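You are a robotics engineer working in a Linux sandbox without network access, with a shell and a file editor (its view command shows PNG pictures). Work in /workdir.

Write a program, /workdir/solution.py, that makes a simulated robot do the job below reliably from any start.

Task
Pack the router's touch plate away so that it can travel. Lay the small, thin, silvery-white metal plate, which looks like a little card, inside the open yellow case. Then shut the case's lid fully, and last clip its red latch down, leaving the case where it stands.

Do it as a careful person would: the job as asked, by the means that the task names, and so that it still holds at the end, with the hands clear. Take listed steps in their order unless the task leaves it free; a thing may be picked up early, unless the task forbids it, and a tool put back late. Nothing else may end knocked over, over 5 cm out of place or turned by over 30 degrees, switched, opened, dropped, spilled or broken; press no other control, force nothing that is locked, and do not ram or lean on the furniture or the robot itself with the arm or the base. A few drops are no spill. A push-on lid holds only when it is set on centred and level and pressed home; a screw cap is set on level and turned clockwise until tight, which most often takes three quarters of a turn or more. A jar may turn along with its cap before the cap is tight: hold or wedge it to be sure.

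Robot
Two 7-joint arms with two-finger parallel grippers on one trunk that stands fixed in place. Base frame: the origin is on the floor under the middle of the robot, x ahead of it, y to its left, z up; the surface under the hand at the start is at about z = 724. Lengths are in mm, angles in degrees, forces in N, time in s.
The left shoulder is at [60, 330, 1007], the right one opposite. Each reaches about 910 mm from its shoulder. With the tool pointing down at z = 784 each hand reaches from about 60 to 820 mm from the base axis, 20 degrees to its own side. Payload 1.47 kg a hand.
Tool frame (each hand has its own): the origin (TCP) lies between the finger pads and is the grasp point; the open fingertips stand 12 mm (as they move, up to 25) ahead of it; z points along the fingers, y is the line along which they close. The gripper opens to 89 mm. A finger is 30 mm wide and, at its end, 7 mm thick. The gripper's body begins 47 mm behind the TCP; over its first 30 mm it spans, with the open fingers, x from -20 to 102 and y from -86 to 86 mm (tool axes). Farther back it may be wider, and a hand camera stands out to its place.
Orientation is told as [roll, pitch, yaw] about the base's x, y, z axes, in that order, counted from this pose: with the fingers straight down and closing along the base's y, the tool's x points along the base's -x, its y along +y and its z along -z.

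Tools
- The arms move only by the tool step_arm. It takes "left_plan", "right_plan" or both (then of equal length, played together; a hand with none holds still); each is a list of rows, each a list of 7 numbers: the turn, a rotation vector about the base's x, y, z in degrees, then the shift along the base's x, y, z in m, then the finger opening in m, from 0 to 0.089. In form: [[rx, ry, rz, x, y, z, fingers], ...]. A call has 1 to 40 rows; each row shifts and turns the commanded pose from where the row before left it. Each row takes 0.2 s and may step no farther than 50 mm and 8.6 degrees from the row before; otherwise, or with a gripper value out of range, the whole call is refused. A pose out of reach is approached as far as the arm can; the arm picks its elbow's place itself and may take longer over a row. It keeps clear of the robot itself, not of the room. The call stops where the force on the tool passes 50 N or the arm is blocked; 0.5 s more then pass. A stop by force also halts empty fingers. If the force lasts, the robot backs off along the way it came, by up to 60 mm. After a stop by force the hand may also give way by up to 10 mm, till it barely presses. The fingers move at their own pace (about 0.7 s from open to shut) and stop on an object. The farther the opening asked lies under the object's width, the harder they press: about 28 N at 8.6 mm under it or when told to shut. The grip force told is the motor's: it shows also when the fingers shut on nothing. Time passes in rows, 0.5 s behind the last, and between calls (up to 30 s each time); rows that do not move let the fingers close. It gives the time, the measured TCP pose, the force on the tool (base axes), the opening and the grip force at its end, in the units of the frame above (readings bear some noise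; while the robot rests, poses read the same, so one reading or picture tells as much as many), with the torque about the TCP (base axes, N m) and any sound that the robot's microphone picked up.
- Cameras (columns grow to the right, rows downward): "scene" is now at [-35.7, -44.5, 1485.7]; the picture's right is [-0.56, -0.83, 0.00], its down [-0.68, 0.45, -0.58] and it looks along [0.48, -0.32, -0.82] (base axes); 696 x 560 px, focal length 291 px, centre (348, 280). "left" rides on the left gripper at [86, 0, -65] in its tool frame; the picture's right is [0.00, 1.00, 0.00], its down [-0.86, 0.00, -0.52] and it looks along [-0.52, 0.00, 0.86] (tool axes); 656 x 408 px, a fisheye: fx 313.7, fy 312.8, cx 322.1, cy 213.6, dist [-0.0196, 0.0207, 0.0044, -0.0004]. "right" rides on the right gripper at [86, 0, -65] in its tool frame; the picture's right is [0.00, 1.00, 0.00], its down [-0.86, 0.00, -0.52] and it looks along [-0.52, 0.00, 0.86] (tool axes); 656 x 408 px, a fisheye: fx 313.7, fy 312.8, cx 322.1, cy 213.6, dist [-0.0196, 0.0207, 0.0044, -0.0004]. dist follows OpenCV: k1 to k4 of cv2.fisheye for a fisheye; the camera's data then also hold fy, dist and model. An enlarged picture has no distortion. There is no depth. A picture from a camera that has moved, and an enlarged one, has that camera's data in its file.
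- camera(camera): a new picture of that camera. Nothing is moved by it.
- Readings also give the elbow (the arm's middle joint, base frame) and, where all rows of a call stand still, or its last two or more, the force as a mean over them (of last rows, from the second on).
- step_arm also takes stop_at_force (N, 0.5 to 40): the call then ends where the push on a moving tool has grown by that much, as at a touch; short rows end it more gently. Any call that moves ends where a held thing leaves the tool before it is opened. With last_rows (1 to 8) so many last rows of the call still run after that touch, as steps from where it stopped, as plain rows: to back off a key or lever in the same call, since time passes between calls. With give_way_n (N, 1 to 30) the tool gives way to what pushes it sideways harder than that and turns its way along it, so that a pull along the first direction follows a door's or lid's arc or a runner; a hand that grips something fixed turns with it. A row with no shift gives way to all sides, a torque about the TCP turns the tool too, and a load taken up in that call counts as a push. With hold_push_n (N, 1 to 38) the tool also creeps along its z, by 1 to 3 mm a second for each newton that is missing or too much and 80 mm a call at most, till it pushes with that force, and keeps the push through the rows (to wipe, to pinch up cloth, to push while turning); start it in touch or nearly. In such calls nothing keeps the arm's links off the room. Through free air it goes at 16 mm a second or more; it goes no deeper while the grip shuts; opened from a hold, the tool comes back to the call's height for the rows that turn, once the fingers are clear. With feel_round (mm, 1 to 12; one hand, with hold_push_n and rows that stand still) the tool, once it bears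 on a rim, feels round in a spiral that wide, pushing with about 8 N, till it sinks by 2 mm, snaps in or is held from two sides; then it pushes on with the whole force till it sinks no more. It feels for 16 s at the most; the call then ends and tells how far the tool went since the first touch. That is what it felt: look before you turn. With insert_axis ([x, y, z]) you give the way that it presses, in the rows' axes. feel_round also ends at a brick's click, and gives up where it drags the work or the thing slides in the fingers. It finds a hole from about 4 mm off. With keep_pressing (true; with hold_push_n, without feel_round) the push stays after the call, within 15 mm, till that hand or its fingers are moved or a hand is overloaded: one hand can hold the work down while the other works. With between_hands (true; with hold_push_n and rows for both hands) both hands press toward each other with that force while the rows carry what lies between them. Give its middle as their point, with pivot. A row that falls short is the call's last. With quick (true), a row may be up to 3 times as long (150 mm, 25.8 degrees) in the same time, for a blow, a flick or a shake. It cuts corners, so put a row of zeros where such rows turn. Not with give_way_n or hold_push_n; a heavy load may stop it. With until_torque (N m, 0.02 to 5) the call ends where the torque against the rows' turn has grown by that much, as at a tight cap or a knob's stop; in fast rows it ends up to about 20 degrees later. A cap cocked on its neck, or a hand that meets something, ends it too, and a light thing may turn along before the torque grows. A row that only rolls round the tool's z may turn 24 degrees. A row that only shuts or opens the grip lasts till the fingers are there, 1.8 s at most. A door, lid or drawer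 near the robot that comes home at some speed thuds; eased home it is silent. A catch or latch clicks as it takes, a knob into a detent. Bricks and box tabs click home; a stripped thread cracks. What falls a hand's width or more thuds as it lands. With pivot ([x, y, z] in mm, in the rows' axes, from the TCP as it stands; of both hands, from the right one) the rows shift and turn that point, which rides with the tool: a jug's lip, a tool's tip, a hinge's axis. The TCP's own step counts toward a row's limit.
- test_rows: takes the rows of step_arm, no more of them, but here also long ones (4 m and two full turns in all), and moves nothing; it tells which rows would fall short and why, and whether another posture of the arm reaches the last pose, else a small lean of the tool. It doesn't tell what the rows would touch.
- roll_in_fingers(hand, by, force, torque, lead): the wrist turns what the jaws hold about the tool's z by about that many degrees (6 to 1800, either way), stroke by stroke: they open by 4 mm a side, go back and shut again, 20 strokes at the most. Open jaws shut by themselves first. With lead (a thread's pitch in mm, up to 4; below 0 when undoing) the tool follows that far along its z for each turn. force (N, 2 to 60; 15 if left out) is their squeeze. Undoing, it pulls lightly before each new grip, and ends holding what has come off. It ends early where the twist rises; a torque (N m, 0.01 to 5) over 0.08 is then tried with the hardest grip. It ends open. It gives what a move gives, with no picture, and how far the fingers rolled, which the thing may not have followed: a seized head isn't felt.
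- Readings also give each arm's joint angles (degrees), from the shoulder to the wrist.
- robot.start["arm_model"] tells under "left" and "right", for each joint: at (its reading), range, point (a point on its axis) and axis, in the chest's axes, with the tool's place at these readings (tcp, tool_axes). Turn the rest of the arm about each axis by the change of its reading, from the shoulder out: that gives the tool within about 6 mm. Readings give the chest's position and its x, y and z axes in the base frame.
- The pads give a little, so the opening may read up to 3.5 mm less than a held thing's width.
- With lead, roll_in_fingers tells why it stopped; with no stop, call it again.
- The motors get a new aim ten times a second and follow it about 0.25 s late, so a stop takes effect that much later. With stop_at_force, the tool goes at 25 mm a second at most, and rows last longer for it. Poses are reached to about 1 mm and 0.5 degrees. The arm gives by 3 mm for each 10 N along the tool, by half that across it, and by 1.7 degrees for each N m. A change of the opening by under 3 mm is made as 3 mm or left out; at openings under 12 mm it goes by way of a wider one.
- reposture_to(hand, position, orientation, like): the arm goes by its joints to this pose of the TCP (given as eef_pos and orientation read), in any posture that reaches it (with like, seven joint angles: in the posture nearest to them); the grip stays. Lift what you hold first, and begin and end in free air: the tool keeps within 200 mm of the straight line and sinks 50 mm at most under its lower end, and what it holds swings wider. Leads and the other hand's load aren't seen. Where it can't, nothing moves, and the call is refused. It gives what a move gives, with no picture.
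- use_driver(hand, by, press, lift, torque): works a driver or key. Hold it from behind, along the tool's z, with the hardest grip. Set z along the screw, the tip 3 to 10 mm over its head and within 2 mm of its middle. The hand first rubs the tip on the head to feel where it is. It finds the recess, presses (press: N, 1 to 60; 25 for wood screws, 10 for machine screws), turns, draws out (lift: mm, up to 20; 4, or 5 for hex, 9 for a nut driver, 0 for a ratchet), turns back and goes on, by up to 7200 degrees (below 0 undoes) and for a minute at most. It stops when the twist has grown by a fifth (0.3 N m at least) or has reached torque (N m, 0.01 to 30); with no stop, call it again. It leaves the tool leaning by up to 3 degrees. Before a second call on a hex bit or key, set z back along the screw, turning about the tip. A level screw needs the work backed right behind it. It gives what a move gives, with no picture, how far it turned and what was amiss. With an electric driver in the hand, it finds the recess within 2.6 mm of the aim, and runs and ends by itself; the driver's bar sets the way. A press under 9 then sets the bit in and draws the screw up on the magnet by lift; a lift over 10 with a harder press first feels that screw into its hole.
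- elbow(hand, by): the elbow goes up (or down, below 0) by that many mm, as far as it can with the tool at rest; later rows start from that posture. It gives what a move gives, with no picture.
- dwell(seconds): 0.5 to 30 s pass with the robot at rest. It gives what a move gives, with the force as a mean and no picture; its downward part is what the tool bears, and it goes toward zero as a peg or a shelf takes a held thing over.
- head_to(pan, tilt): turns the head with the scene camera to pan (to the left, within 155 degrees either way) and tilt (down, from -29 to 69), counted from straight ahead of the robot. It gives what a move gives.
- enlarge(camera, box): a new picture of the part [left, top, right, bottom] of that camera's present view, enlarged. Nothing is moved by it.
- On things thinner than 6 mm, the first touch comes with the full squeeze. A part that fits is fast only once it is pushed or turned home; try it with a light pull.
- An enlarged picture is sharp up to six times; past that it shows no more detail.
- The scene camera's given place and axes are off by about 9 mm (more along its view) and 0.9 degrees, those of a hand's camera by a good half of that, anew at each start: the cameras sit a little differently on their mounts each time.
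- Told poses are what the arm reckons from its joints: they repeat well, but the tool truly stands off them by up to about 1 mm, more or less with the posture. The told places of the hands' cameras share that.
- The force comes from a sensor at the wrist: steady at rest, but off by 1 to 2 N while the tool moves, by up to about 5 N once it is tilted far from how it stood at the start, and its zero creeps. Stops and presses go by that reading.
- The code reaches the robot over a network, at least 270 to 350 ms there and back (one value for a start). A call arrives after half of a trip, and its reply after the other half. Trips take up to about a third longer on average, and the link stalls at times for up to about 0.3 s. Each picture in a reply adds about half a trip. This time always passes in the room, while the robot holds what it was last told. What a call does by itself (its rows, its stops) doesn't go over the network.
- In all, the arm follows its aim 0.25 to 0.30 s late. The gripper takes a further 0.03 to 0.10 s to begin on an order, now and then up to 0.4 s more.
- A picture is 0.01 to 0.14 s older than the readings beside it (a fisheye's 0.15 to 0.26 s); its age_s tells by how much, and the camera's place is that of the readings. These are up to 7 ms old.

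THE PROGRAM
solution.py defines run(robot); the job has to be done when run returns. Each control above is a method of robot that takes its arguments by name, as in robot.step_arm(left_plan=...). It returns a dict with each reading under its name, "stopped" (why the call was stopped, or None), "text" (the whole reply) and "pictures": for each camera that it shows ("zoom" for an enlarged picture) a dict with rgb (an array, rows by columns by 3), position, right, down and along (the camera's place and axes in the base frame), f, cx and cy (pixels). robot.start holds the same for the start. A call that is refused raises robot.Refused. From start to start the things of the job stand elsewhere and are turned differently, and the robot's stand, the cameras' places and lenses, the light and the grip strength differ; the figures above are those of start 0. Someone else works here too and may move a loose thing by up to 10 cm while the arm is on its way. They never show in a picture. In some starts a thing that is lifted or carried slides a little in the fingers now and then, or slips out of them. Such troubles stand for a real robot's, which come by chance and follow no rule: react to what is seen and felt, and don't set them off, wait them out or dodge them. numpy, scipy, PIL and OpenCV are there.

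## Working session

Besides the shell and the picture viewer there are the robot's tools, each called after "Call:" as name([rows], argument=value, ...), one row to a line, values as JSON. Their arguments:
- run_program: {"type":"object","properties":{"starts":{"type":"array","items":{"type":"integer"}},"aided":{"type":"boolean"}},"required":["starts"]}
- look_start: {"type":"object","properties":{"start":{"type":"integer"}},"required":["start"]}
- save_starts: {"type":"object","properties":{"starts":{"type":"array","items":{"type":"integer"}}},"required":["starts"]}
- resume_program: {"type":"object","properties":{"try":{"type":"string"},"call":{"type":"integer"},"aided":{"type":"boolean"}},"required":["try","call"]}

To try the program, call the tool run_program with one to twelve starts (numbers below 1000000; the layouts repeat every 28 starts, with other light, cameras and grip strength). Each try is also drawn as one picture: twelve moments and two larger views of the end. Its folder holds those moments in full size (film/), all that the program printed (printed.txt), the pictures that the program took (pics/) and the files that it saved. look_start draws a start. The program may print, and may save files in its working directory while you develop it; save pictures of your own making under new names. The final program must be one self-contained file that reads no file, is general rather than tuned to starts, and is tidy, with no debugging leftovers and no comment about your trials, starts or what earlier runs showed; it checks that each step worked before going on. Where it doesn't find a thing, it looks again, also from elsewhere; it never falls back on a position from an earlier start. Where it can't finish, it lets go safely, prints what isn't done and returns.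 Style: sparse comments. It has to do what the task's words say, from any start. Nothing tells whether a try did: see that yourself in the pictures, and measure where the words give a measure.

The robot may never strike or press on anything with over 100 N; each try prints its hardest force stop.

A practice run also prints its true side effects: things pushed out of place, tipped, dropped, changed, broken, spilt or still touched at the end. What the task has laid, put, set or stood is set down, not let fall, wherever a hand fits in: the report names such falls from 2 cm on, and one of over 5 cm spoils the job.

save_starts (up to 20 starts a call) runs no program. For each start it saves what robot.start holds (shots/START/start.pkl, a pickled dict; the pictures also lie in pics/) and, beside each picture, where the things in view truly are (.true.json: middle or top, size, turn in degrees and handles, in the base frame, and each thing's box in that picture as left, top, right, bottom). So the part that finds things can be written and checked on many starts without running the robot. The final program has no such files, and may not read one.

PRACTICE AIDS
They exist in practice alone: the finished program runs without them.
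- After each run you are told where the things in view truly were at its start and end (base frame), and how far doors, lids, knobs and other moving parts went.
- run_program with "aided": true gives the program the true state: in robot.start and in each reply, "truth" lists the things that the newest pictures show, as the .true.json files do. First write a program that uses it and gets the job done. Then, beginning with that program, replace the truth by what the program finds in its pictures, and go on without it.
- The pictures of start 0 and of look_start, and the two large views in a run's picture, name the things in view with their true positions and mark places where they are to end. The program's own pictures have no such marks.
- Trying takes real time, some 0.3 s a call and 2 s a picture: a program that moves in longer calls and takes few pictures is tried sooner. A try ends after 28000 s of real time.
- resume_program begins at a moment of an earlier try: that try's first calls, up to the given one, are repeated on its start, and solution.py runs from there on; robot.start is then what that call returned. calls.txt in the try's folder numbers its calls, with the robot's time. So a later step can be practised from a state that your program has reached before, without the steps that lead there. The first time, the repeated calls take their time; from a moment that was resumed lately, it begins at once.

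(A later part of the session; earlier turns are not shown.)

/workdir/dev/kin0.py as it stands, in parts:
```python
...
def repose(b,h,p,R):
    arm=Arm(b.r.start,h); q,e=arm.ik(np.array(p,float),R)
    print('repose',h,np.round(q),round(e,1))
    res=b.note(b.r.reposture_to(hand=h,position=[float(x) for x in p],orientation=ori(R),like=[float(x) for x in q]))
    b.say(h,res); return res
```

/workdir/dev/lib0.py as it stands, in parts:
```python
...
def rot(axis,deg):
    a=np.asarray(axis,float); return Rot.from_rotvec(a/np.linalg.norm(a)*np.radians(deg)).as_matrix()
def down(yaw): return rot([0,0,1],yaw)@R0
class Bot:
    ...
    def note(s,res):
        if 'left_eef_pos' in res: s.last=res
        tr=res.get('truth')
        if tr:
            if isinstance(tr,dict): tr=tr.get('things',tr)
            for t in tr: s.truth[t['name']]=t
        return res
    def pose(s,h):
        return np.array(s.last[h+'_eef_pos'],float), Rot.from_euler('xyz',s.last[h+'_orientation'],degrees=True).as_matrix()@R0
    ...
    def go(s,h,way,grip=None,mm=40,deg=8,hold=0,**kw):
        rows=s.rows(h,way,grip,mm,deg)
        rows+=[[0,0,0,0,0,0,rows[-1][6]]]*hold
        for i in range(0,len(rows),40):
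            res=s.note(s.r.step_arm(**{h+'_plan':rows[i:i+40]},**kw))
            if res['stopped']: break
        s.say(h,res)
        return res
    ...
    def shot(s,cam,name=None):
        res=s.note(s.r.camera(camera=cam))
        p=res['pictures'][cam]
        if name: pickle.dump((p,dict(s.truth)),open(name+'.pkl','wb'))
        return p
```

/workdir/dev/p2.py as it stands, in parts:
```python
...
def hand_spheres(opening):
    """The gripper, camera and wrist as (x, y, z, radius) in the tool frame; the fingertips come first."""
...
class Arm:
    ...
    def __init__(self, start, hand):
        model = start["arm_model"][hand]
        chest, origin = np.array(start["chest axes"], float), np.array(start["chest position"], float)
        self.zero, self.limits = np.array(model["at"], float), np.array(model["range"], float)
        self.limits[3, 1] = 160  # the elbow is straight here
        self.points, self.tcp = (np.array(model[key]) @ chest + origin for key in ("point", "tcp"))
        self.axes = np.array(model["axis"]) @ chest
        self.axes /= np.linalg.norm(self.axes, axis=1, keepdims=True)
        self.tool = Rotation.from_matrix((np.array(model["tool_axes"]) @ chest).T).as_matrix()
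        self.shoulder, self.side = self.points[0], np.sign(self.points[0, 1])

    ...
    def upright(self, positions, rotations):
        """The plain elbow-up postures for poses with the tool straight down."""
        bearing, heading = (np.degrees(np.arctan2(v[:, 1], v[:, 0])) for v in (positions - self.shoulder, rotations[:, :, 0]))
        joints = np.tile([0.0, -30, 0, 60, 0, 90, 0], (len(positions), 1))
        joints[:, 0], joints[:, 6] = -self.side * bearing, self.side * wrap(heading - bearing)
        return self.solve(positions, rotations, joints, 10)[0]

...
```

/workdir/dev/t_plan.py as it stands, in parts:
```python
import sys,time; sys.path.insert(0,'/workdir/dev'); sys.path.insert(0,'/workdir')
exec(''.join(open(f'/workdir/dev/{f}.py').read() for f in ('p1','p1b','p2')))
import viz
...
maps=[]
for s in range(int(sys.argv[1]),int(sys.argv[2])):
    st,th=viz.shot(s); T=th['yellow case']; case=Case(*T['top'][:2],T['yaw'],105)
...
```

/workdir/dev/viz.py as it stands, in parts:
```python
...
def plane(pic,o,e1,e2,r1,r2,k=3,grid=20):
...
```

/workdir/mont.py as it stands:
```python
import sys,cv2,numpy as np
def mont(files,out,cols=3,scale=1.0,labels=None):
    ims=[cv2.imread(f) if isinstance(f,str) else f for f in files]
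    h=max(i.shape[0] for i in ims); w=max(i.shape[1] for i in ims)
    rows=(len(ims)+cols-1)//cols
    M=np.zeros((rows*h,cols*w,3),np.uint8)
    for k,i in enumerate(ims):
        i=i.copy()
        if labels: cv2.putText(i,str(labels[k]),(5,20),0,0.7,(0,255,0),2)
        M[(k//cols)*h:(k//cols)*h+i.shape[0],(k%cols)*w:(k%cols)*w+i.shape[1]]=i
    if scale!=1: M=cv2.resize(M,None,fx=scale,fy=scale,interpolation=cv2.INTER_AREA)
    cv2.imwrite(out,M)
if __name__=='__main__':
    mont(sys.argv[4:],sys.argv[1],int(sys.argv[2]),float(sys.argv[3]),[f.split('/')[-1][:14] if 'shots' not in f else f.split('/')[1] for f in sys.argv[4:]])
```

```bash
cd /workdir && sed -i 's/self.limits\[3, 1\] = 160  # the elbow is straight here/self.limits[3, 0] = 22  # the elbow is straight here/; s/joints = np.tile(\[0.0, -30, 0, 60, 0, 90, 0\]/joints = np.tile([0.0, -50, 0, 140, 0, 90, 0]/' dev/p2.py
export OMP_NUM_THREADS=1; (python3 dev/t_plan.py 14 28 > tmp/b.txt 2>&1 &) ; python3 dev/t_plan.py 0 14 > tmp/a.txt; sleep 15; cat tmp/a.txt tmp/b.txt | sed 's/ inf ([-0-9, ]*) n=0/ --/g; s/+inf (None, 5, 0)/+--/g'
```

```text
==  0 [ 394. -252.] 157.0
  plate  l0 1.7+15.0 (None, 25, 210); l180 2.3+14.8 (None, 5, 90); r180 2.1+14.9 (None, 5, 90); 1.1
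  lid 105  l --; r 9.8 (0, 70, 0) n=10; 0.4
  lid 73  l --; r 10.5 (0, 40, 12) n=24; 0.4
  latch  back l -- back r 10.3 (0, 15, 20) n=47 push 5.8 (-30, 25, -20) n=27; 0.4
==  1 [399.  -3.] -58.0
  plate  l0 4.2+15.5 (-40, 25, 210); l180 2.4+15.0 (-40, 5, 90); r0 3.6+15.5 (-40, 25, 210); r180 1.7+15.1 (-40, 25, 150); 1.5
  lid 105  l 11.1 (0, 10, -24) n=12; r 13.6 (0, 80, 0) n=5; 0.5
  lid 73  l 10.1 (180, 10, -24) n=12; r 8.3 (0, 50, 0) n=35; 0.5
  latch  back l 8.5 (0, 25, -20) n=23 push 2.6 (30, 25, 10) n=59; back r 9.2 (-30, 25, -10) n=47 push --; 0.4
==  2 [311.  42.] 122.0
  plate  l0 4.7+15.7 (-40, 5, 270); l180 1.6+15.1 (-40, 25, 150); r180 2.6+14.9 (-40, 25, 150); 1.0
  lid 105  l 13.1 (0, 80, 0) n=3; r 5.1 (0, 20, 0) n=63; 0.5
  lid 73  l 14.8 (0, 40, 24) n=1; r 7.7 (0, 10, 0) n=30; 0.4
  latch  back l 10.2 (0, 15, -20) n=47 push --; back r 10.0 (0, 25, -20) n=47 push 5.6 (0, 8, -20) n=8; 0.4
==  3 [620. -92.] -119.0
  plate  l0 1.5+15.6 (-40, 25, 210); l180 1.5+16.3 (-80, 5, 300); r0 2.0+15.2 (-80, 25, 210); r180 2.0+16.0 (-40, 5, 90); 1.4
  lid 105  l 9.8 (180, 20, 24) n=12; r --; 0.4
  lid 73  l 8.8 (180, 10, 12) n=16; r 14.7 (0, 80, 0) n=3; 0.5
  latch  back l 10.7 (30, 25, 20) n=27 push 2.1 (30, 25, 10) n=49; back r 11.2 (0, 8, 10) n=4 push --; 0.6
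==  4 [348. -23.] -37.0
  plate  r180 6.4+16.3 (120, 25, 210); 0.4
  lid 105  l 18.0 (0, 80, 12) n=3; r --; 0.3
  lid 73  l 12.4 (180, 40, 0) n=8; r 9.7 (0, 70, -12) n=20; 0.5
  latch  back l 10.9 (0, 8, 10) n=18 push 2.0 (30, 25, 0) n=59; back r 10.2 (0, 8, -10) n=33 push 11.1 (30, 15, 20) n=2; 0.4
==  5 [ 575. -247.] -139.0
  plate  l0 4.4+--; l180 4.5+--; r0 9.6+16.8 (-40, 25, 210); r180 4.2+15.6 (-80, 25, 210); 1.1
  lid 105  l --; r --; 0.4
  lid 73  l --; r 10.6 (0, 70, -12) n=6; 0.4
  latch  back l 9.3 (0, 15, 20) n=5 push 2.7 (0, 25, 20) n=44; back r 8.9 (0, 15, 20) n=16 push --; 0.6
==  6 [ 358. -114.] -121.0
  plate  l0 1.7+18.6 (-80, 5, 300); l180 1.7+17.9 (-80, 25, 210); r0 3.4+18.1 (-80, 5, 60); r180 3.0+17.9 (-80, 25, 210); 1.3
  lid 105  l 6.2 (180, 40, 0) n=63; r 11.8 (0, 80, 0) n=4; 0.4
  lid 73  l 8.1 (0, 10, 0) n=26; r 12.4 (0, 40, -12) n=6; 0.5
  latch  back l 7.8 (30, 25, 20) n=47 push 4.6 (0, 8, 20) n=20; back r 8.1 (30, 25, 20) n=47 push --; 0.4
==  7 [ 272. -260.] -94.0
  plate  l0 2.1+--; l180 2.1+--; r0 2.9+--; r180 4.9+--; 1.7
  lid 105  l 6.3 (0, 10, -12) n=48; r 6.0 (0, 40, 0) n=51; 0.5
  lid 73  l --; r 8.1 (0, 10, -12) n=39; 0.4
  latch  back l 9.0 (-30, 25, -10) n=25 push 13.2 (0, 8, 20) n=33; back r 8.2 (-30, 25, 10) n=47 push --; 0.4
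==  8 [ 486. -148.] 111.0
  plate  l0 3.5+15.6 (0, 25, 150); l180 4.7+15.4 (40, 25, 150); r0 3.0+15.7 (0, 25, 150); r180 3.0+15.0 (40, 25, 150); 1.7
  lid 105  l --; r 6.4 (180, 40, 0) n=49; 0.4
  lid 73  l --; r 6.8 (180, 40, 0) n=59; 0.5
  latch  back l -- back r 7.8 (0, 15, -20) n=47 push 2.5 (0, 25, 0) n=33; 0.4
==  9 [ 593. -303.] 90.0
  plate  l0 8.0+--; 0.6
  lid 105  l --; r 7.3 (180, 40, 0) n=41; 0.7
  lid 73  l --; r 6.9 (180, 40, 0) n=55; 0.9
  latch  back l -- back r 7.7 (-30, 25, -20) n=47 push 2.2 (-30, 25, 20) n=33; 0.8
==  10 [ 572. -123.] 111.0
  plate  l0 4.6+16.4 (None, 5, 270); l180 2.3+15.6 (None, 25, 150); r0 2.0+15.1 (None, 25, 210); r180 1.7+15.6 (None, 25, 150); 2.1
  lid 105  l --; r 7.1 (180, 30, -12) n=34; 0.7
  lid 73  l --; r 7.4 (0, 20, 0) n=51; 0.7
  latch  back l -- back r 8.2 (0, 15, -20) n=44 push 8.7 (0, 25, -20) n=36; 0.5
==  11 [442. -71.] -120.0
  plate  l0 3.2+15.4 (-40, 5, 270); l180 4.7+15.7 (-40, 25, 150); r0 2.7+15.6 (-40, 5, 270); r180 3.8+15.9 (-40, 5, 90); 1.4
  lid 105  l 6.3 (180, 30, 0) n=55; r --; 0.5
  lid 73  l 7.5 (180, 10, 0) n=40; r 11.1 (0, 60, -12) n=10; 0.6
  latch  back l 9.2 (-30, 25, 10) n=47 push 2.6 (30, 25, 20) n=38; back r 9.7 (0, 15, 20) n=38 push --; 0.6
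==  12 [ 349. -139.] 175.0
  plate  l0 1.7+15.4 (None, 5, 270); l180 3.7+16.0 (None, 5, 90); r0 2.1+15.5 (-80, 5, 270); r180 2.3+15.5 (None, 5, 90); 1.8
  lid 105  l --; r 9.3 (0, 70, 0) n=10; 0.5
  lid 73  l 14.6 (0, 40, 24) n=4; r 10.7 (0, 40, 12) n=23; 0.6
  latch  back l 9.7 (0, 15, 20) n=25 push 8.0 (30, 8, -20) n=30; back r 9.6 (0, 15, 20) n=47 push 12.0 (0, 8, -10) n=9; 0.6
==  13 [ 624. -188.] 68.0
  plate  l0 2.2+--; l180 2.2+--; r0 1.5+14.9 (80, 25, 210); r180 1.6+15.1 (80, 25, 210); 1.1
  lid 105  l --; r 5.2 (180, 30, 0) n=63; 0.6
  lid 73  l --; r 7.1 (180, 20, 0) n=20; 0.5
  latch  back l -- back r 6.7 (-30, 25, -20) n=45 push 6.8 (0, 8, 20) n=27; 0.5
{'left': array([-45., -51.,   0., 139.,  -0.,  92.,  75.]), 'right': array([-45., -51.,   0., 139.,  -0.,  92.,  75.])}
==  14 [ 554. -179.] -86.0
  plate  l0 1.7+--; l180 1.9+16.5 (-80, 5, 90); r0 2.1+16.6 (-80, 5, 60); r180 2.1+16.0 (-80, 5, 60); 1.3
  lid 105  l 6.4 (180, 30, 0) n=63; r 7.5 (0, 60, 12) n=18; 0.5
  lid 73  l 14.5 (180, 10, 24) n=2; r 7.1 (180, 30, 0) n=45; 0.5
  latch  back l 5.6 (30, 25, 20) n=42 push 2.5 (30, 25, 0) n=59; back r 4.9 (30, 25, 20) n=43 push --; 0.5
==  15 [ 374. -167.] -33.0
  plate  l0 1.6+16.5 (80, 5, 90); l180 9.5+17.3 (40, 25, 150); r0 3.3+16.6 (80, 25, 150); r180 3.3+16.5 (120, 25, 210); 1.1
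  lid 105  l 16.4 (0, 80, 0) n=4; r 15.1 (0, 80, 0) n=3; 0.3
  lid 73  l 15.0 (180, 20, -12) n=4; r 8.5 (0, 50, 0) n=32; 0.4
  latch  back l 9.5 (0, 25, -10) n=21 push 2.8 (30, 25, -10) n=59; back r 8.4 (0, 15, -20) n=42 push --; 0.4
==  16 [ 562. -254.] 72.0
  plate  l0 2.0+--; l180 2.3+--; r0 3.0+15.3 (None, 25, 210); r180 2.2+15.1 (40, 25, 210); 1.4
  lid 105  l --; r 5.3 (0, 40, 0) n=63; 0.6
  lid 73  l --; r 6.9 (180, 20, 0) n=46; 0.5
  latch  back l -- back r 7.3 (-30, 25, -20) n=47 push 2.8 (30, 25, 20) n=36; 0.5
==  17 [309. -43.] 45.0
  plate  l0 2.0+15.4 (None, 5, 90); l180 2.0+15.2 (None, 25, 210); r0 3.3+15.6 (40, 25, 210); r180 2.7+15.1 (None, 25, 210); 1.3
  lid 105  l --; r --; 0.2
  lid 73  l 12.0 (0, 70, 12) n=12; r --; 0.3
  latch  back l 14.0 (0, 8, 10) n=14 push --; back r 14.2 (0, 8, -10) n=7 push 2.3 (30, 25, 20) n=59; 0.4
==  18 [304. -13.] 74.0
  plate  l0 2.2+15.5 (None, 25, 150); l180 2.2+16.0 (0, 5, 90); r0 2.9+15.2 (None, 25, 210); r180 4.6+15.9 (0, 25, 210); 1.2
  lid 105  l 19.5 (0, 80, 0) n=2; r 10.6 (0, 20, 24) n=11; 0.3
  lid 73  l 9.9 (0, 60, 12) n=22; r 9.9 (180, 10, 24) n=17; 0.4
  latch  back l 10.2 (30, 25, 20) n=34 push --; back r 9.2 (30, 25, 20) n=19 push 1.8 (30, 25, -20) n=58; 0.4
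==  19 [ 510. -210.] -70.0
  plate  l0 1.6+--; l180 1.5+--; r0 2.3+17.0 (-80, 25, 30); r180 2.0+19.6 (-120, 5, 60); 1.6
  lid 105  l 7.6 (0, 20, 0) n=47; r 5.5 (0, 40, 0) n=53; 0.7
  lid 73  l --; r 6.6 (180, 40, 0) n=62; 0.6
  latch  back l 7.2 (0, 25, 10) n=29 push 3.1 (30, 25, -10) n=59; back r 5.8 (30, 25, 20) n=47 push --; 0.5
==  20 [528. -84.] 110.0
  plate  l0 3.2+15.6 (None, 5, 270); l180 3.0+15.4 (None, 25, 150); r0 2.6+16.3 (None, 25, 330); r180 2.6+15.4 (None, 25, 210); 1.8
  lid 105  l --; r 5.6 (0, 40, 0) n=49; 0.6
  lid 73  l 19.1 (0, 80, 0) n=2; r 6.8 (0, 20, 0) n=59; 0.7
  latch  back l -- back r 7.5 (-30, 25, -20) n=47 push 7.6 (0, 8, 10) n=38; 0.5
==  21 [468. -24.] -27.0
  plate  l0 1.5+16.6 (80, 5, 90); l180 2.4+16.8 (80, 25, 210); r0 5.3+16.9 (80, 5, 120); r180 5.6+16.8 (80, 25, 210); 1.3
  lid 105  l 10.7 (0, 70, 12) n=17; r 12.3 (0, 80, 0) n=5; 0.3
  lid 73  l 10.6 (180, 20, 12) n=8; r 8.3 (0, 50, 0) n=30; 0.5
  latch  back l 7.2 (30, 25, 10) n=24 push 3.9 (30, 25, -10) n=51; back r 7.3 (0, 25, 20) n=47 push 7.0 (0, 8, 20) n=8; 0.7
==  22 [300. 128.] 166.0
  plate  l0 2.2+16.1 (-80, 5, 90); l180 5.7+16.3 (-80, 5, 270); r0 3.2+15.7 (-80, 5, 90); r180 6.6+16.1 (-80, 5, 300); 1.3
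  lid 105  l 9.7 (0, 70, 0) n=10; r 9.3 (0, 60, -12) n=16; 0.4
  lid 73  l 14.8 (0, 30, -12) n=8; r 10.5 (0, 10, -12) n=8; 0.5
  latch  back l 10.4 (0, 15, -20) n=47 push --; back r 10.3 (0, 15, -20) n=43 push 24.4 (-30, 8, 20) n=11; 0.6
==  23 [592. -70.] -75.0
  plate  l0 1.8+15.3 (-80, 25, 210); l180 1.7+15.2 (-80, 25, 150); r0 2.0+15.2 (-80, 25, 210); r180 2.1+15.1 (-80, 25, 150); 1.9
  lid 105  l 5.6 (0, 20, 0) n=63; r 11.7 (0, 70, 24) n=1; 0.8
  lid 73  l 9.5 (180, 10, 12) n=4; r 8.2 (0, 50, 0) n=32; 0.9
  latch  back l 4.9 (0, 25, 10) n=42 push 5.0 (0, 8, 20) n=59; back r 4.7 (30, 25, 20) n=30 push --; 0.9
==  24 [ 586. -133.] 108.0
  plate  l0 4.4+15.9 (40, 5, 270); l180 2.8+15.3 (40, 25, 150); r180 3.0+15.2 (40, 25, 210); 1.9
  lid 105  l --; r 6.9 (0, 50, 0) n=34; 0.7
  lid 73  l --; r 7.4 (0, 20, 0) n=48; 0.8
  latch  back l -- back r 8.1 (0, 25, -20) n=44 push 5.7 (0, 15, 10) n=46; 0.5
==  25 [ 372. -149.] 25.0
  plate  l0 3.1+16.5 (40, 5, 240); l180 3.1+16.3 (40, 5, 90); r0 3.3+15.7 (None, 5, 270); r180 3.3+16.1 (None, 5, 90); 1.9
  lid 105  l --; r --; 0.4
  lid 73  l 12.8 (0, 70, 0) n=7; r 19.0 (0, 50, -24) n=2; 0.5
  latch  back l 13.8 (30, 8, -20) n=21 push 4.4 (-30, 25, -20) n=59; back r 12.0 (0, 8, -20) n=4 push 4.4 (-30, 25, 10) n=48; 0.6
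==  26 [ 535. -178.] 95.0
  plate  l0 1.5+15.1 (None, 25, 150); l180 1.4+15.3 (40, 25, 150); r0 2.1+14.9 (None, 25, 210); r180 2.1+15.3 (40, 25, 150); 1.9
  lid 105  l --; r 5.7 (180, 40, 0) n=57; 0.4
  lid 73  l --; r 6.7 (0, 20, 0) n=63; 0.6
  latch  back l -- back r 8.0 (30, 25, -20) n=47 push 8.3 (0, 8, -10) n=50; 0.5
==  27 [ 467. -118.] 111.0
  plate  0.1
  lid 105  l --; r 5.6 (0, 20, 0) n=55; 0.4
  lid 73  l 19.1 (0, 80, 12) n=2; r 6.8 (0, 20, 0) n=61; 0.6
  latch  back l -- back r 8.8 (0, 15, -20) n=47 push 3.6 (-30, 15, 10) n=33; 0.4
{'left': array([-45., -51.,  -0., 139.,   0.,  92.,  75.]), 'right': array([-45., -51.,   0., 139.,   0.,  92.,  75.])}
```

```bash
cd /workdir && python3 - <<'E'
s=open('dev/t_plan.py').read()
s=s.replace("exec(''.join(open(f'/workdir/dev/{f}.py').read() for f in ('p1','p1b','p2')))","""src=''.join(open(f'/workdir/dev/{f}.py').read() for f in ('p1','p1b','p2'))
src=src.replace("            gap, apart = gap.min(1), apart.min((1, 2))","            which=gap.argmin(1); gap, apart = gap.min(1), apart.min((1, 2))")
src=src.replace("            worst, joints[live] =","            diag(k,t,miss,gap,apart,slack,which,posture,arm,np.isfinite(worst))\\n            worst, joints[live] =")
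import collections
WHY=collections.Counter()
def diag(k,t,miss,gap,apart,slack,which,q,arm,alive):
    for i in np.flatnonzero(alive):
        if slack[i]<3: WHY[f'{k}J{np.minimum(q[i]-arm.limits[:,0],arm.limits[:,1]-q[i]).argmin()+1}']+=1
        elif miss[i]>2: WHY[f'{k}miss']+=1
        elif gap[i]<0: WHY[f'{k}s{which[i]}']+=1
        elif apart[i]<0: WHY[f'{k}apart']+=1
exec(src)
_w=way_costs
def way_costs(*a,**k):
    WHY.clear(); r=_w(*a,**k)
    if len(sys.argv)>3 and np.isfinite(r[0]).sum()<(6 if len(r[0])>1 else 1): print('      why',a[0].side,dict(WHY.most_common(9)))
    return r""")
s=s.replace("for s in range(int(sys.argv[1]),int(sys.argv[2])):","for s in (range(int(sys.argv[1]),int(sys.argv[2])) if len(sys.argv)==3 else map(int,sys.argv[3:])):")
open('dev/t_plan.py','w').write(s)
E
export OMP_NUM_THREADS=1; python3 dev/t_plan.py 0 0 4 5 7 9 17 25 27 | sed 's/ inf ([-0-9, ]*) n=0/ --/g; s/+inf (None, 5, 0)/+--/g'
```

```text
==  4 [348. -23.] -37.0
      why 1.0 {'2J4': 1}
      why 1.0 {'2J4': 1}
      why -1.0 {'0J7': 1}
  plate  r180 6.4+16.3 (120, 25, 210); 0.5
      why 1.0 {'1J4': 24, '0J2': 15, '0J4': 10, '2s22': 8, '0J7': 7, '2J4': 6, '6apart': 4, '1J7': 3, '2s21': 2}
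      why -1.0 {'0apart': 90}
  lid 105  l 18.0 (0, 80, 12) n=3; r --; 0.3
  lid 73  l 12.4 (180, 40, 0) n=8; r 9.7 (0, 70, -12) n=20; 0.5
      why 1.0 {'0apart': 64, '4s12': 4, '1apart': 2, '3apart': 2, '4s10': 1}
  latch  back l 10.9 (0, 8, 10) n=18 push 2.0 (30, 25, 0) n=59; back r 10.2 (0, 8, -10) n=33 push 11.1 (30, 15, 20) n=2; 0.6
==  5 [ 575. -247.] -139.0
      why 1.0 {'1J4': 44, '0miss': 38, '0s18': 34, '0s12': 17, '1J7': 14, '1miss': 14, '0J4': 10, '0J7': 8, '1s12': 7}
      why 1.0 {'0s21': 70, '1J4': 35, '0s13': 17, '0miss': 14, '0s17': 12, '1J7': 10, '1miss': 10, '1s21': 9, '1s13': 7}
  plate  l0 4.4+--; l180 4.5+--; r0 9.6+16.8 (-40, 25, 210); r180 4.2+15.6 (-80, 25, 210); 1.5
      why 1.0 {'1J4': 90}
      why -1.0 {'1J4': 48, '0J4': 26, '0J7': 14, '0miss': 2}
  lid 105  l --; r --; 0.6
      why 1.0 {'1J4': 87, '1miss': 3}
  lid 73  l --; r 10.6 (0, 70, -12) n=6; 0.5
      why 1.0 {'1J4': 54, '1miss': 6, '2J4': 4, '2s12': 3, '2s11': 2, '2s10': 1}
      why 1.0 {'0apart': 75}
  latch  back l 9.3 (0, 15, 20) n=5 push 2.7 (0, 25, 20) n=44; back r 8.9 (0, 15, 20) n=16 push --; 0.6
==  7 [ 272. -260.] -94.0
      why 1.0 {'0J7': 50, '0s19': 24, '0s13': 20, '0J4': 18, '0s18': 16, '0apart': 14, '1s12': 7, '0s14': 6, '1s19': 6}
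      why 1.0 {'0s21': 53, '0s20': 48, '0apart': 20, '0J4': 16, '0s12': 14, '1s13': 9, '0s17': 8, '1s12': 5, '1s18': 4}
      why -1.0 {'0s19': 28, '0s13': 22, '0s18': 22, '2J4': 22, '1J4': 16, '1s12': 11, '0s14': 10, '1s20': 9, '0s21': 8}
      why -1.0 {'0J7': 62, '0s21': 47, '0s20': 28, '2J4': 19, '1s13': 9, '0s17': 8, '1J4': 4, '1s18': 4, '1s21': 3}
  plate  l0 2.1+--; l180 2.1+--; r0 2.9+--; r180 4.9+--; 1.9
  lid 105  l 6.3 (0, 10, -12) n=48; r 6.0 (0, 40, 0) n=51; 0.6
      why 1.0 {'4J4': 17, '5J4': 16, '2s22': 8, '0J7': 7, '2s21': 7, '5miss': 6, '2s20': 5, '5apart': 4, '6J4': 4}
  lid 73  l --; r 8.1 (0, 10, -12) n=39; 0.4
      why 1.0 {'0apart': 75}
  latch  back l 9.0 (-30, 25, -10) n=25 push 13.2 (0, 8, 20) n=33; back r 8.2 (-30, 25, 10) n=47 push --; 0.4
==  9 [ 593. -303.] 90.0
      why 1.0 {'0J4': 72, '1J4': 71, '0miss': 24, '1miss': 22, '1J7': 3}
      why 1.0 {'0apart': 1}
      why -1.0 {'1J4': 1}
      why -1.0 {'1J4': 1}
  plate  l0 8.0+--; 0.5
      why 1.0 {'1J4': 51, '0J4': 23, '0J7': 9, '1miss': 7}
  lid 105  l --; r 7.3 (180, 40, 0) n=41; 0.5
      why 1.0 {'1J4': 70, '1miss': 10, '0J4': 8, '0miss': 2}
  lid 73  l --; r 6.9 (180, 40, 0) n=55; 0.7
      why 1.0 {'1J4': 56, '1miss': 19}
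  latch  back l -- back r 7.7 (-30, 25, -20) n=47 push 2.2 (-30, 25, 20) n=33; 0.5
==  17 [309. -43.] 45.0
  plate  l0 2.0+15.4 (None, 5, 90); l180 2.0+15.2 (None, 25, 210); r0 3.3+15.6 (40, 25, 210); r180 2.7+15.1 (None, 25, 210); 1.5
      why 1.0 {'0apart': 90}
      why -1.0 {'1J4': 29, '0J2': 28, '1J2': 9, '2J4': 9, '0J7': 6, '0J4': 4, '0apart': 2, '1J7': 2, '3J4': 1}
  lid 105  l --; r --; 0.2
      why -1.0 {'1J4': 19, '2J4': 11, '0J7': 10, '0J2': 8, '2s22': 8, '2s21': 7, '6J4': 6, '2s20': 5, '7J4': 5}
  lid 73  l 12.0 (0, 70, 12) n=12; r --; 0.4
      why -1.0 {'0apart': 73, '4s13': 2}
  latch  back l 14.0 (0, 8, 10) n=14 push --; back r 14.2 (0, 8, -10) n=7 push 2.3 (30, 25, 20) n=59; 0.4
==  25 [ 372. -149.] 25.0
  plate  l0 3.1+16.5 (40, 5, 240); l180 3.1+16.3 (40, 5, 90); r0 3.3+15.7 (None, 5, 270); r180 3.3+16.1 (None, 5, 90); 1.8
      why 1.0 {'0apart': 90}
      why -1.0 {'0J2': 27, '1J4': 27, '2J4': 10, '1J2': 9, '0J7': 8, '0apart': 4, '1J7': 3, '3J4': 2}
  lid 105  l --; r --; 0.4
      why -1.0 {'1J4': 21, '2J4': 13, '0J7': 12, '2s22': 8, '2s21': 7, '0J2': 6, '2s20': 5, '6J4': 4, '1J2': 3}
  lid 73  l 12.8 (0, 70, 0) n=7; r 19.0 (0, 50, -24) n=2; 0.5
      why -1.0 {'1J4': 21, '0J7': 16, '0J4': 10, '2J4': 5, '2s11': 5, '2s10': 4, '2s13': 4, '2J7': 3, '2s12': 3}
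  latch  back l 13.8 (30, 8, -20) n=21 push 4.4 (-30, 25, -20) n=59; back r 12.0 (0, 8, -20) n=4 push 4.4 (-30, 25, 10) n=48; 0.5
==  27 [ 467. -118.] 111.0
      why 1.0 {'2s11': 1}
      why 1.0 {'2s10': 1}
      why -1.0 {'2s11': 1}
      why -1.0 {'2s10': 1}
  plate  0.1
      why 1.0 {'0J4': 41, '1J4': 31, '0J7': 11, '1miss': 5, '0miss': 2}
  lid 105  l --; r 5.6 (0, 20, 0) n=55; 0.4
      why 1.0 {'1J4': 44, '0J7': 18, '0J4': 8, '2s22': 5, '0miss': 2, '1miss': 2, '2s19': 2, '2s9': 1, '2s8': 1}
  lid 73  l 19.1 (0, 80, 12) n=2; r 6.8 (0, 20, 0) n=61; 0.5
      why 1.0 {'1J4': 66, '1miss': 8, '2s11': 1}
  latch  back l -- back r 8.8 (0, 15, -20) n=47 push 3.6 (-30, 15, 10) n=33; 0.5
{'left': array([-45., -51.,  -0., 139.,   0.,  92.,  75.]), 'right': array([-45., -51.,   0., 139.,   0.,  92.,  75.])}
```

```bash
cd /workdir && cat dev/e2.py | head -40; for r in runs/*; do echo $r $(ls $r/pics 2>/dev/null | grep png | tr '\n' ' ') $(ls $r | grep pkl | tr '\n' ' '); done; ls tmp
```

```text
def run(robot):
    b=Bot(robot)
    T=b.truth
    C=np.array(T['yellow case']['top']); yaw=T['yellow case']['yaw']
    u=rot([0,0,1],yaw)@[1,0,0]; v=np.cross([0,0,1],u); Z=np.array([0,0,1.])
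    P=np.array(T['aluminium touch plate']['centre']); py=T['aluminium touch plate']['yaw']+180
    repose(b,'left',[350,250,1100],down(180))
    repose(b,'right',[P[0],P[1],1050],down(py))
    b.go('right',[([P[0],P[1],800],down(py))],grip=40)
    b.shot('right','p1')
    b.go('right',[([P[0],P[1],756],down(py))],hold=1)
    b.go('right',[([P[0],P[1],740],down(py))],mm=1,stop_at_force=3)
    p,R=b.pose('right')
    b.go('right',[(p+Z*0.8,None)])
    r=b.go('right',[(p+Z*0.8,None)],grip=15,hold=2)
    b.shot('right','p2')
    b.go('right',[(p+Z*60,None)],mm=15)
    b.shot('right','p3'); print(T['aluminium touch plate'])
    b.go('right',[(p+Z*260,None),(C+u*15+Z*260,down(yaw-180+90))])
    b.shot('right','p4')
    b.go('right',[(C+u*15+Z*40,down(yaw-180+90))],mm=25)
    b.go('right',[(C+u*15+Z*15,None)],mm=1,stop_at_force=3)
    p,R=b.pose('right')
    b.go('right',[(p+Z*0.8,None)])
    b.go('right',[(p+Z*0.8,None)],grip=36,hold=2)
    b.go('right',[(p+Z*120,None)],mm=25)
    b.shot('right','p5'); print(T['aluminium touch plate'])
    b.go('right',[(C+u*15+Z*320,None)],grip=0)
    repose(b,'left',C-u*60-v*200+Z*110,rot(u,70)@down(yaw+90))
    b.shot('left','s1')
runs/003_start0 000_left.png 000_right.png 000_scene.png 003_left.png 006_left.png 008_left.png 030_left.png 034_right.png 036_right.png 038_right.png 041_right.png 043_right.png 045_zoom.png c1.pkl c2.pkl c3.pkl c4.pkl c5.pkl p1.pkl p2.pkl p3.pkl p4.pkl
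runs/004_start0 000_left.png 000_right.png 000_scene.png
runs/005_start0 000_left.png 000_right.png 000_scene.png 005_right.png 011_right.png 014_right.png 017_right.png 024_right.png 028_left.png p1.pkl p2.pkl p3.pkl p4.pkl p5.pkl s1.pkl
runs/006_start0 029_left.png 034_left.png 043_left.png 049_left.png 054_left.png 059_left.png
runs/007_start0 061_left.png 065_right.png 066_left.png 067_zoom.png 076_left.png 077_zoom.png 083_left.png 084_zoom.png 092_left.png 093_zoom.png
runs/008_start0 062_left.png 069_left.png 076_left.png 085_left.png
runs/009_start0 062_left.png 069_left.png 076_left.png 085_left.png
runs/010_start0 086_left.png 093_left.png 094_right.png 119_left.png 120_right.png 122_left.png
runs/011_start0 087_left.png 092_left.png 093_right.png 113_left.png 114_right.png 117_left.png
runs/012_start0 115_right.png 116_zoom.png 121_left.png 122_right.png 123_zoom.png 125_left.png 126_zoom.png
a.png
a.txt
b.png
b.txt
case.txt
m.png
m0.png
m14.png
```

```bash
cd /workdir && cat > dev/e6.py <<'E'
def run(robot):
    b=Bot(robot)
    Z=np.array([0,0,1.])
    repose(b,'left',[330,330,1100],down(180))
    repose(b,'right',[420,-60,1020],down(90))
    R=rot([1,0,0],-59)@down(-90)
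    print(R)
    repose(b,'left',[420,130,1010],R)
    for k,(w,yaw) in enumerate(((0,90),(25,90),(44,90),(60,90),(78,90),(44,180))):
        b.go('right',[([420,-60,1020],down(yaw))],grip=w,hold=4)
        p=b.shot('left'); pickle.dump((p,b.pose('right'),w),open(f'g{k}.pkl','wb'))
    b.note(robot.head_to(pan=150,tilt=35)); b.shot('scene')
E
cat dev/lib0.py dev/kin0.py dev/e6.py > solution.py
```

```text
(no output)
```

Call:
run_program(starts=[0])

```text
start 0: the program ran to its end; ended at 30 s after 17 calls; force stops 0; side effects: none; picture: runs/015_start0/film.png
truly, at the start (base frame, mm): aluminium touch plate middle [392.0, -34.0, 725.0], turned 38.0 degrees; yellow case top [394.0, -252.0, 728.0], turned 157.0 degrees; tool case lid middle [512.0, -302.0, 853.0], turned to 105.0 degrees (shut 0.0, open 105.0); red case latch middle [519.0, -304.0, 956.0], turned to 80.0 degrees (shut 0.0, open 80.0); blast gate middle [447.0, -760.0, 1152.0], slid to 0.0 (shut 0.0, open 68.0); control box plug middle [600.0, 0.0, 774.0], turned 180.0 degrees; orange-ringed surfacing router bit middle [495.0, 110.0, 755.0], turned 180.0 degrees; yellow tool case middle [391.0, -251.0, 755.0], turned 157.0 degrees; green-ringed dovetail router bit middle [495.0, 140.0, 757.0], turned 180.0 degrees; stick battery middle [565.0, 115.0, 770.0], turned -90.0 degrees
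truly, at the end (base frame, mm): aluminium touch plate middle [392.0, -34.0, 725.0], turned 38.0 degrees; yellow case top [394.0, -252.0, 728.0], turned 157.0 degrees; tool case lid middle [512.0, -302.0, 853.0], turned to 105.0 degrees (shut 0.0, open 105.0); red case latch middle [519.0, -304.0, 956.0], turned to 80.0 degrees (shut 0.0, open 80.0); orange-ringed surfacing router bit middle [495.0, 110.0, 755.0], turned 180.0 degrees; green-ringed dovetail router bit middle [495.0, 140.0, 757.0], turned 180.0 degrees; blue-ringed ball router bit middle [495.0, 170.0, 760.0], turned 180.0 degrees; yellow-ringed vee router bit middle [495.0, 200.0, 759.0], turned 180.0 degrees; stick battery middle [565.0, 115.0, 770.0], turned -90.0 degrees; red-ringed straight router bit middle [495.0, 230.0, 761.0], turned 180.0 degrees; beech bit block middle [495.0, 170.0, 739.0], turned 180.0 degrees; control box plug middle [600.0, 0.0, 774.0], turned 180.0 degrees; control box cord middle [576.0, 156.0, 740.0]; program dial middle [536.0, 324.0, 788.0], turned to 0.0 degrees (shut 0.0, open 180.0); yellow tool case middle [391.0, -251.0, 755.0], turned 157.0 degrees; emergency stop middle [616.0, 325.0, 800.0], slid to 0.0 (shut 0.0, open 8.0)
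truly, parts that move: tool case lid turns from 0 (shut) to 105 (open) degrees: 105 at the start, 105 to 105 on the way, 105 at the end; red case latch turns from 0 (shut) to 80 (open) degrees: 80 at the start, 80 to 80 on the way, 80 at the end; blast gate slides from 0 (shut) to 68 (open) mm: 0 at the start, 0 to 0 on the way, 0 at the end; Reset button slides from 0 (shut) to 3 (open) mm: -0 at the start, -0 to -0 on the way, -0 at the end; program dial turns from 0 (shut) to 180 (open) degrees: 0 at the start, 0 to 0 on the way, 0 at the end; Probe button slides from 0 (shut) to 3 (open) mm: -0 at the start, -0 to -0 on the way, -0 at the end; Hold button slides from 0 (shut) to 3 (open) mm: -0 at the start, -0 to -0 on the way, -0 at the end; Z minus button slides from 0 (shut) to 3 (open) mm: -0 at the start, -0 to -0 on the way, -0 at the end
repose left [ -0. -40.   0. 129.   0.  91.   0.] 0.0
t=3.5 left p=[329.7, 330.4, 1099.7] o=[0.1, 0.1, 179.9] F=[0.2, -0.2, 0.1] T=[0.04, 0.02, 0.0] w=88.9 g=0.2 J=[-0.3, -40.0, 0.1, 129.3, 0.2, 90.6, -0.3] stop=None []
repose right [ 37.  -5.   0. 114.   0.  71. 127.] 0.0
t=6.6 right p=[419.7, -59.8, 1020.0] o=[0.0, 0.1, 89.9] F=[0.1, -0.2, 0.2] T=[0.02, 0.01, 0.0] w=88.9 g=0.1 J=[35.1, -5.4, 1.8, 114.1, 0.1, 71.4, 127.0] stop=None []
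[[-2.22044605e-16  1.00000000e+00  0.00000000e+00]
 [ 5.15038075e-01  1.14361426e-16 -8.57167301e-01]
 [-8.57167301e-01 -1.90329375e-16 -5.15038075e-01]]
repose left [  2. -16.  -0. 141.  65.  72.  60.] 0.0
t=8.9 left p=[420.4, 129.8, 1010.0] o=[-0.1, -58.8, -90.0] F=[0.2, 0.7, -0.2] T=[-0.09, 0.02, -0.02] w=88.9 g=0.0 J=[0.7, -16.0, 0.9, 140.9, 64.5, 71.7, 59.7] stop=None []
t=10.8 right p=[419.7, -59.7, 1019.7] o=[0.0, -0.1, 90.2] F=[0.1, 0.2, 0.2] T=[-0.03, 0.01, 0.0] w=0.0 g=19.1 J=[35.0, -5.5, 1.8, 114.3, 0.2, 71.1, 126.5] stop=None []
t=13.2 right p=[420.6, -60.7, 1020.3] o=[0.0, -0.1, 90.2] F=[0.0, 0.1, 0.1] T=[-0.01, 0.0, 0.0] w=24.8 g=0.0 J=[34.9, -5.4, 1.8, 114.1, 0.2, 71.2, 126.4] stop=None []
t=15.6 right p=[419.7, -59.8, 1019.7] o=[0.0, -0.1, 89.7] F=[0.2, 0.0, 0.1] T=[0.0, 0.02, 0.0] w=44.1 g=0.1 J=[34.9, -5.5, 1.9, 114.3, 0.2, 71.1, 127.0] stop=None []
t=18.0 right p=[419.8, -60.1, 1020.4] o=[0.0, -0.1, 90.2] F=[0.0, 0.1, 0.2] T=[-0.02, 0.0, -0.01] w=59.8 g=0.0 J=[34.9, -5.5, 1.9, 114.2, 0.2, 71.2, 126.5] stop=None []
t=20.4 right p=[420.1, -59.9, 1019.4] o=[0.2, 0.3, 89.7] F=[0.0, 0.3, 0.1] T=[-0.04, 0.0, 0.01] w=78.0 g=0.0 J=[34.9, -5.1, 2.0, 113.8, 0.0, 71.6, 127.1] stop=None []
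t=25.0 right p=[420.2, -60.1, 1021.2] o=[0.0, 0.1, -179.8] F=[0.0, 0.2, 0.0] T=[-0.03, 0.0, 0.0] w=44.1 g=0.0 J=[37.0, -5.4, -0.1, 114.0, -0.1, 71.3, 36.7] stop=None []
```

```bash
cd /workdir && cat > dev/t_grip.py <<'E'
import sys; sys.path.insert(0,'/workdir/dev'); sys.path.insert(0,'/workdir')
exec(''.join(open(f'/workdir/dev/{f}.py').read() for f in ('p1','p1b','p2')))
import viz,pickle
ims=[];k=2.6
for i in range(6):
    p,(t,R),w=pickle.load(open(f'/workdir/runs/015_start0/g{i}.pkl','rb'))
    ax=1 if i<5 else 0; e1=R[:,ax]
    im=viz.plane(p,t,e1,-R[:,2],(-90,90) if i<5 else (-70,110),(-40,160),k,20)
    for s in hand_spheres(w): cv2.circle(im,(int((s[ax]+(90 if i<5 else 70))*k),int((160+s[2])*k)),int(s[3]*k),(0,0,255),1)
    ims.append(im)
cv2.imwrite('/workdir/tmp/m.png',np.vstack([np.hstack(ims[:3]),np.hstack(ims[3:])]))
E
python3 dev/t_grip.py; python3 mont.py tmp/a.png 2 1.0 $(ls runs/015_start0/pics/*scene.png | tail -1) runs/005_start0/pics/024_right.png runs/005_start0/pics/005_right.png runs/005_start0/pics/017_right.png
```

```text
(no output)
```

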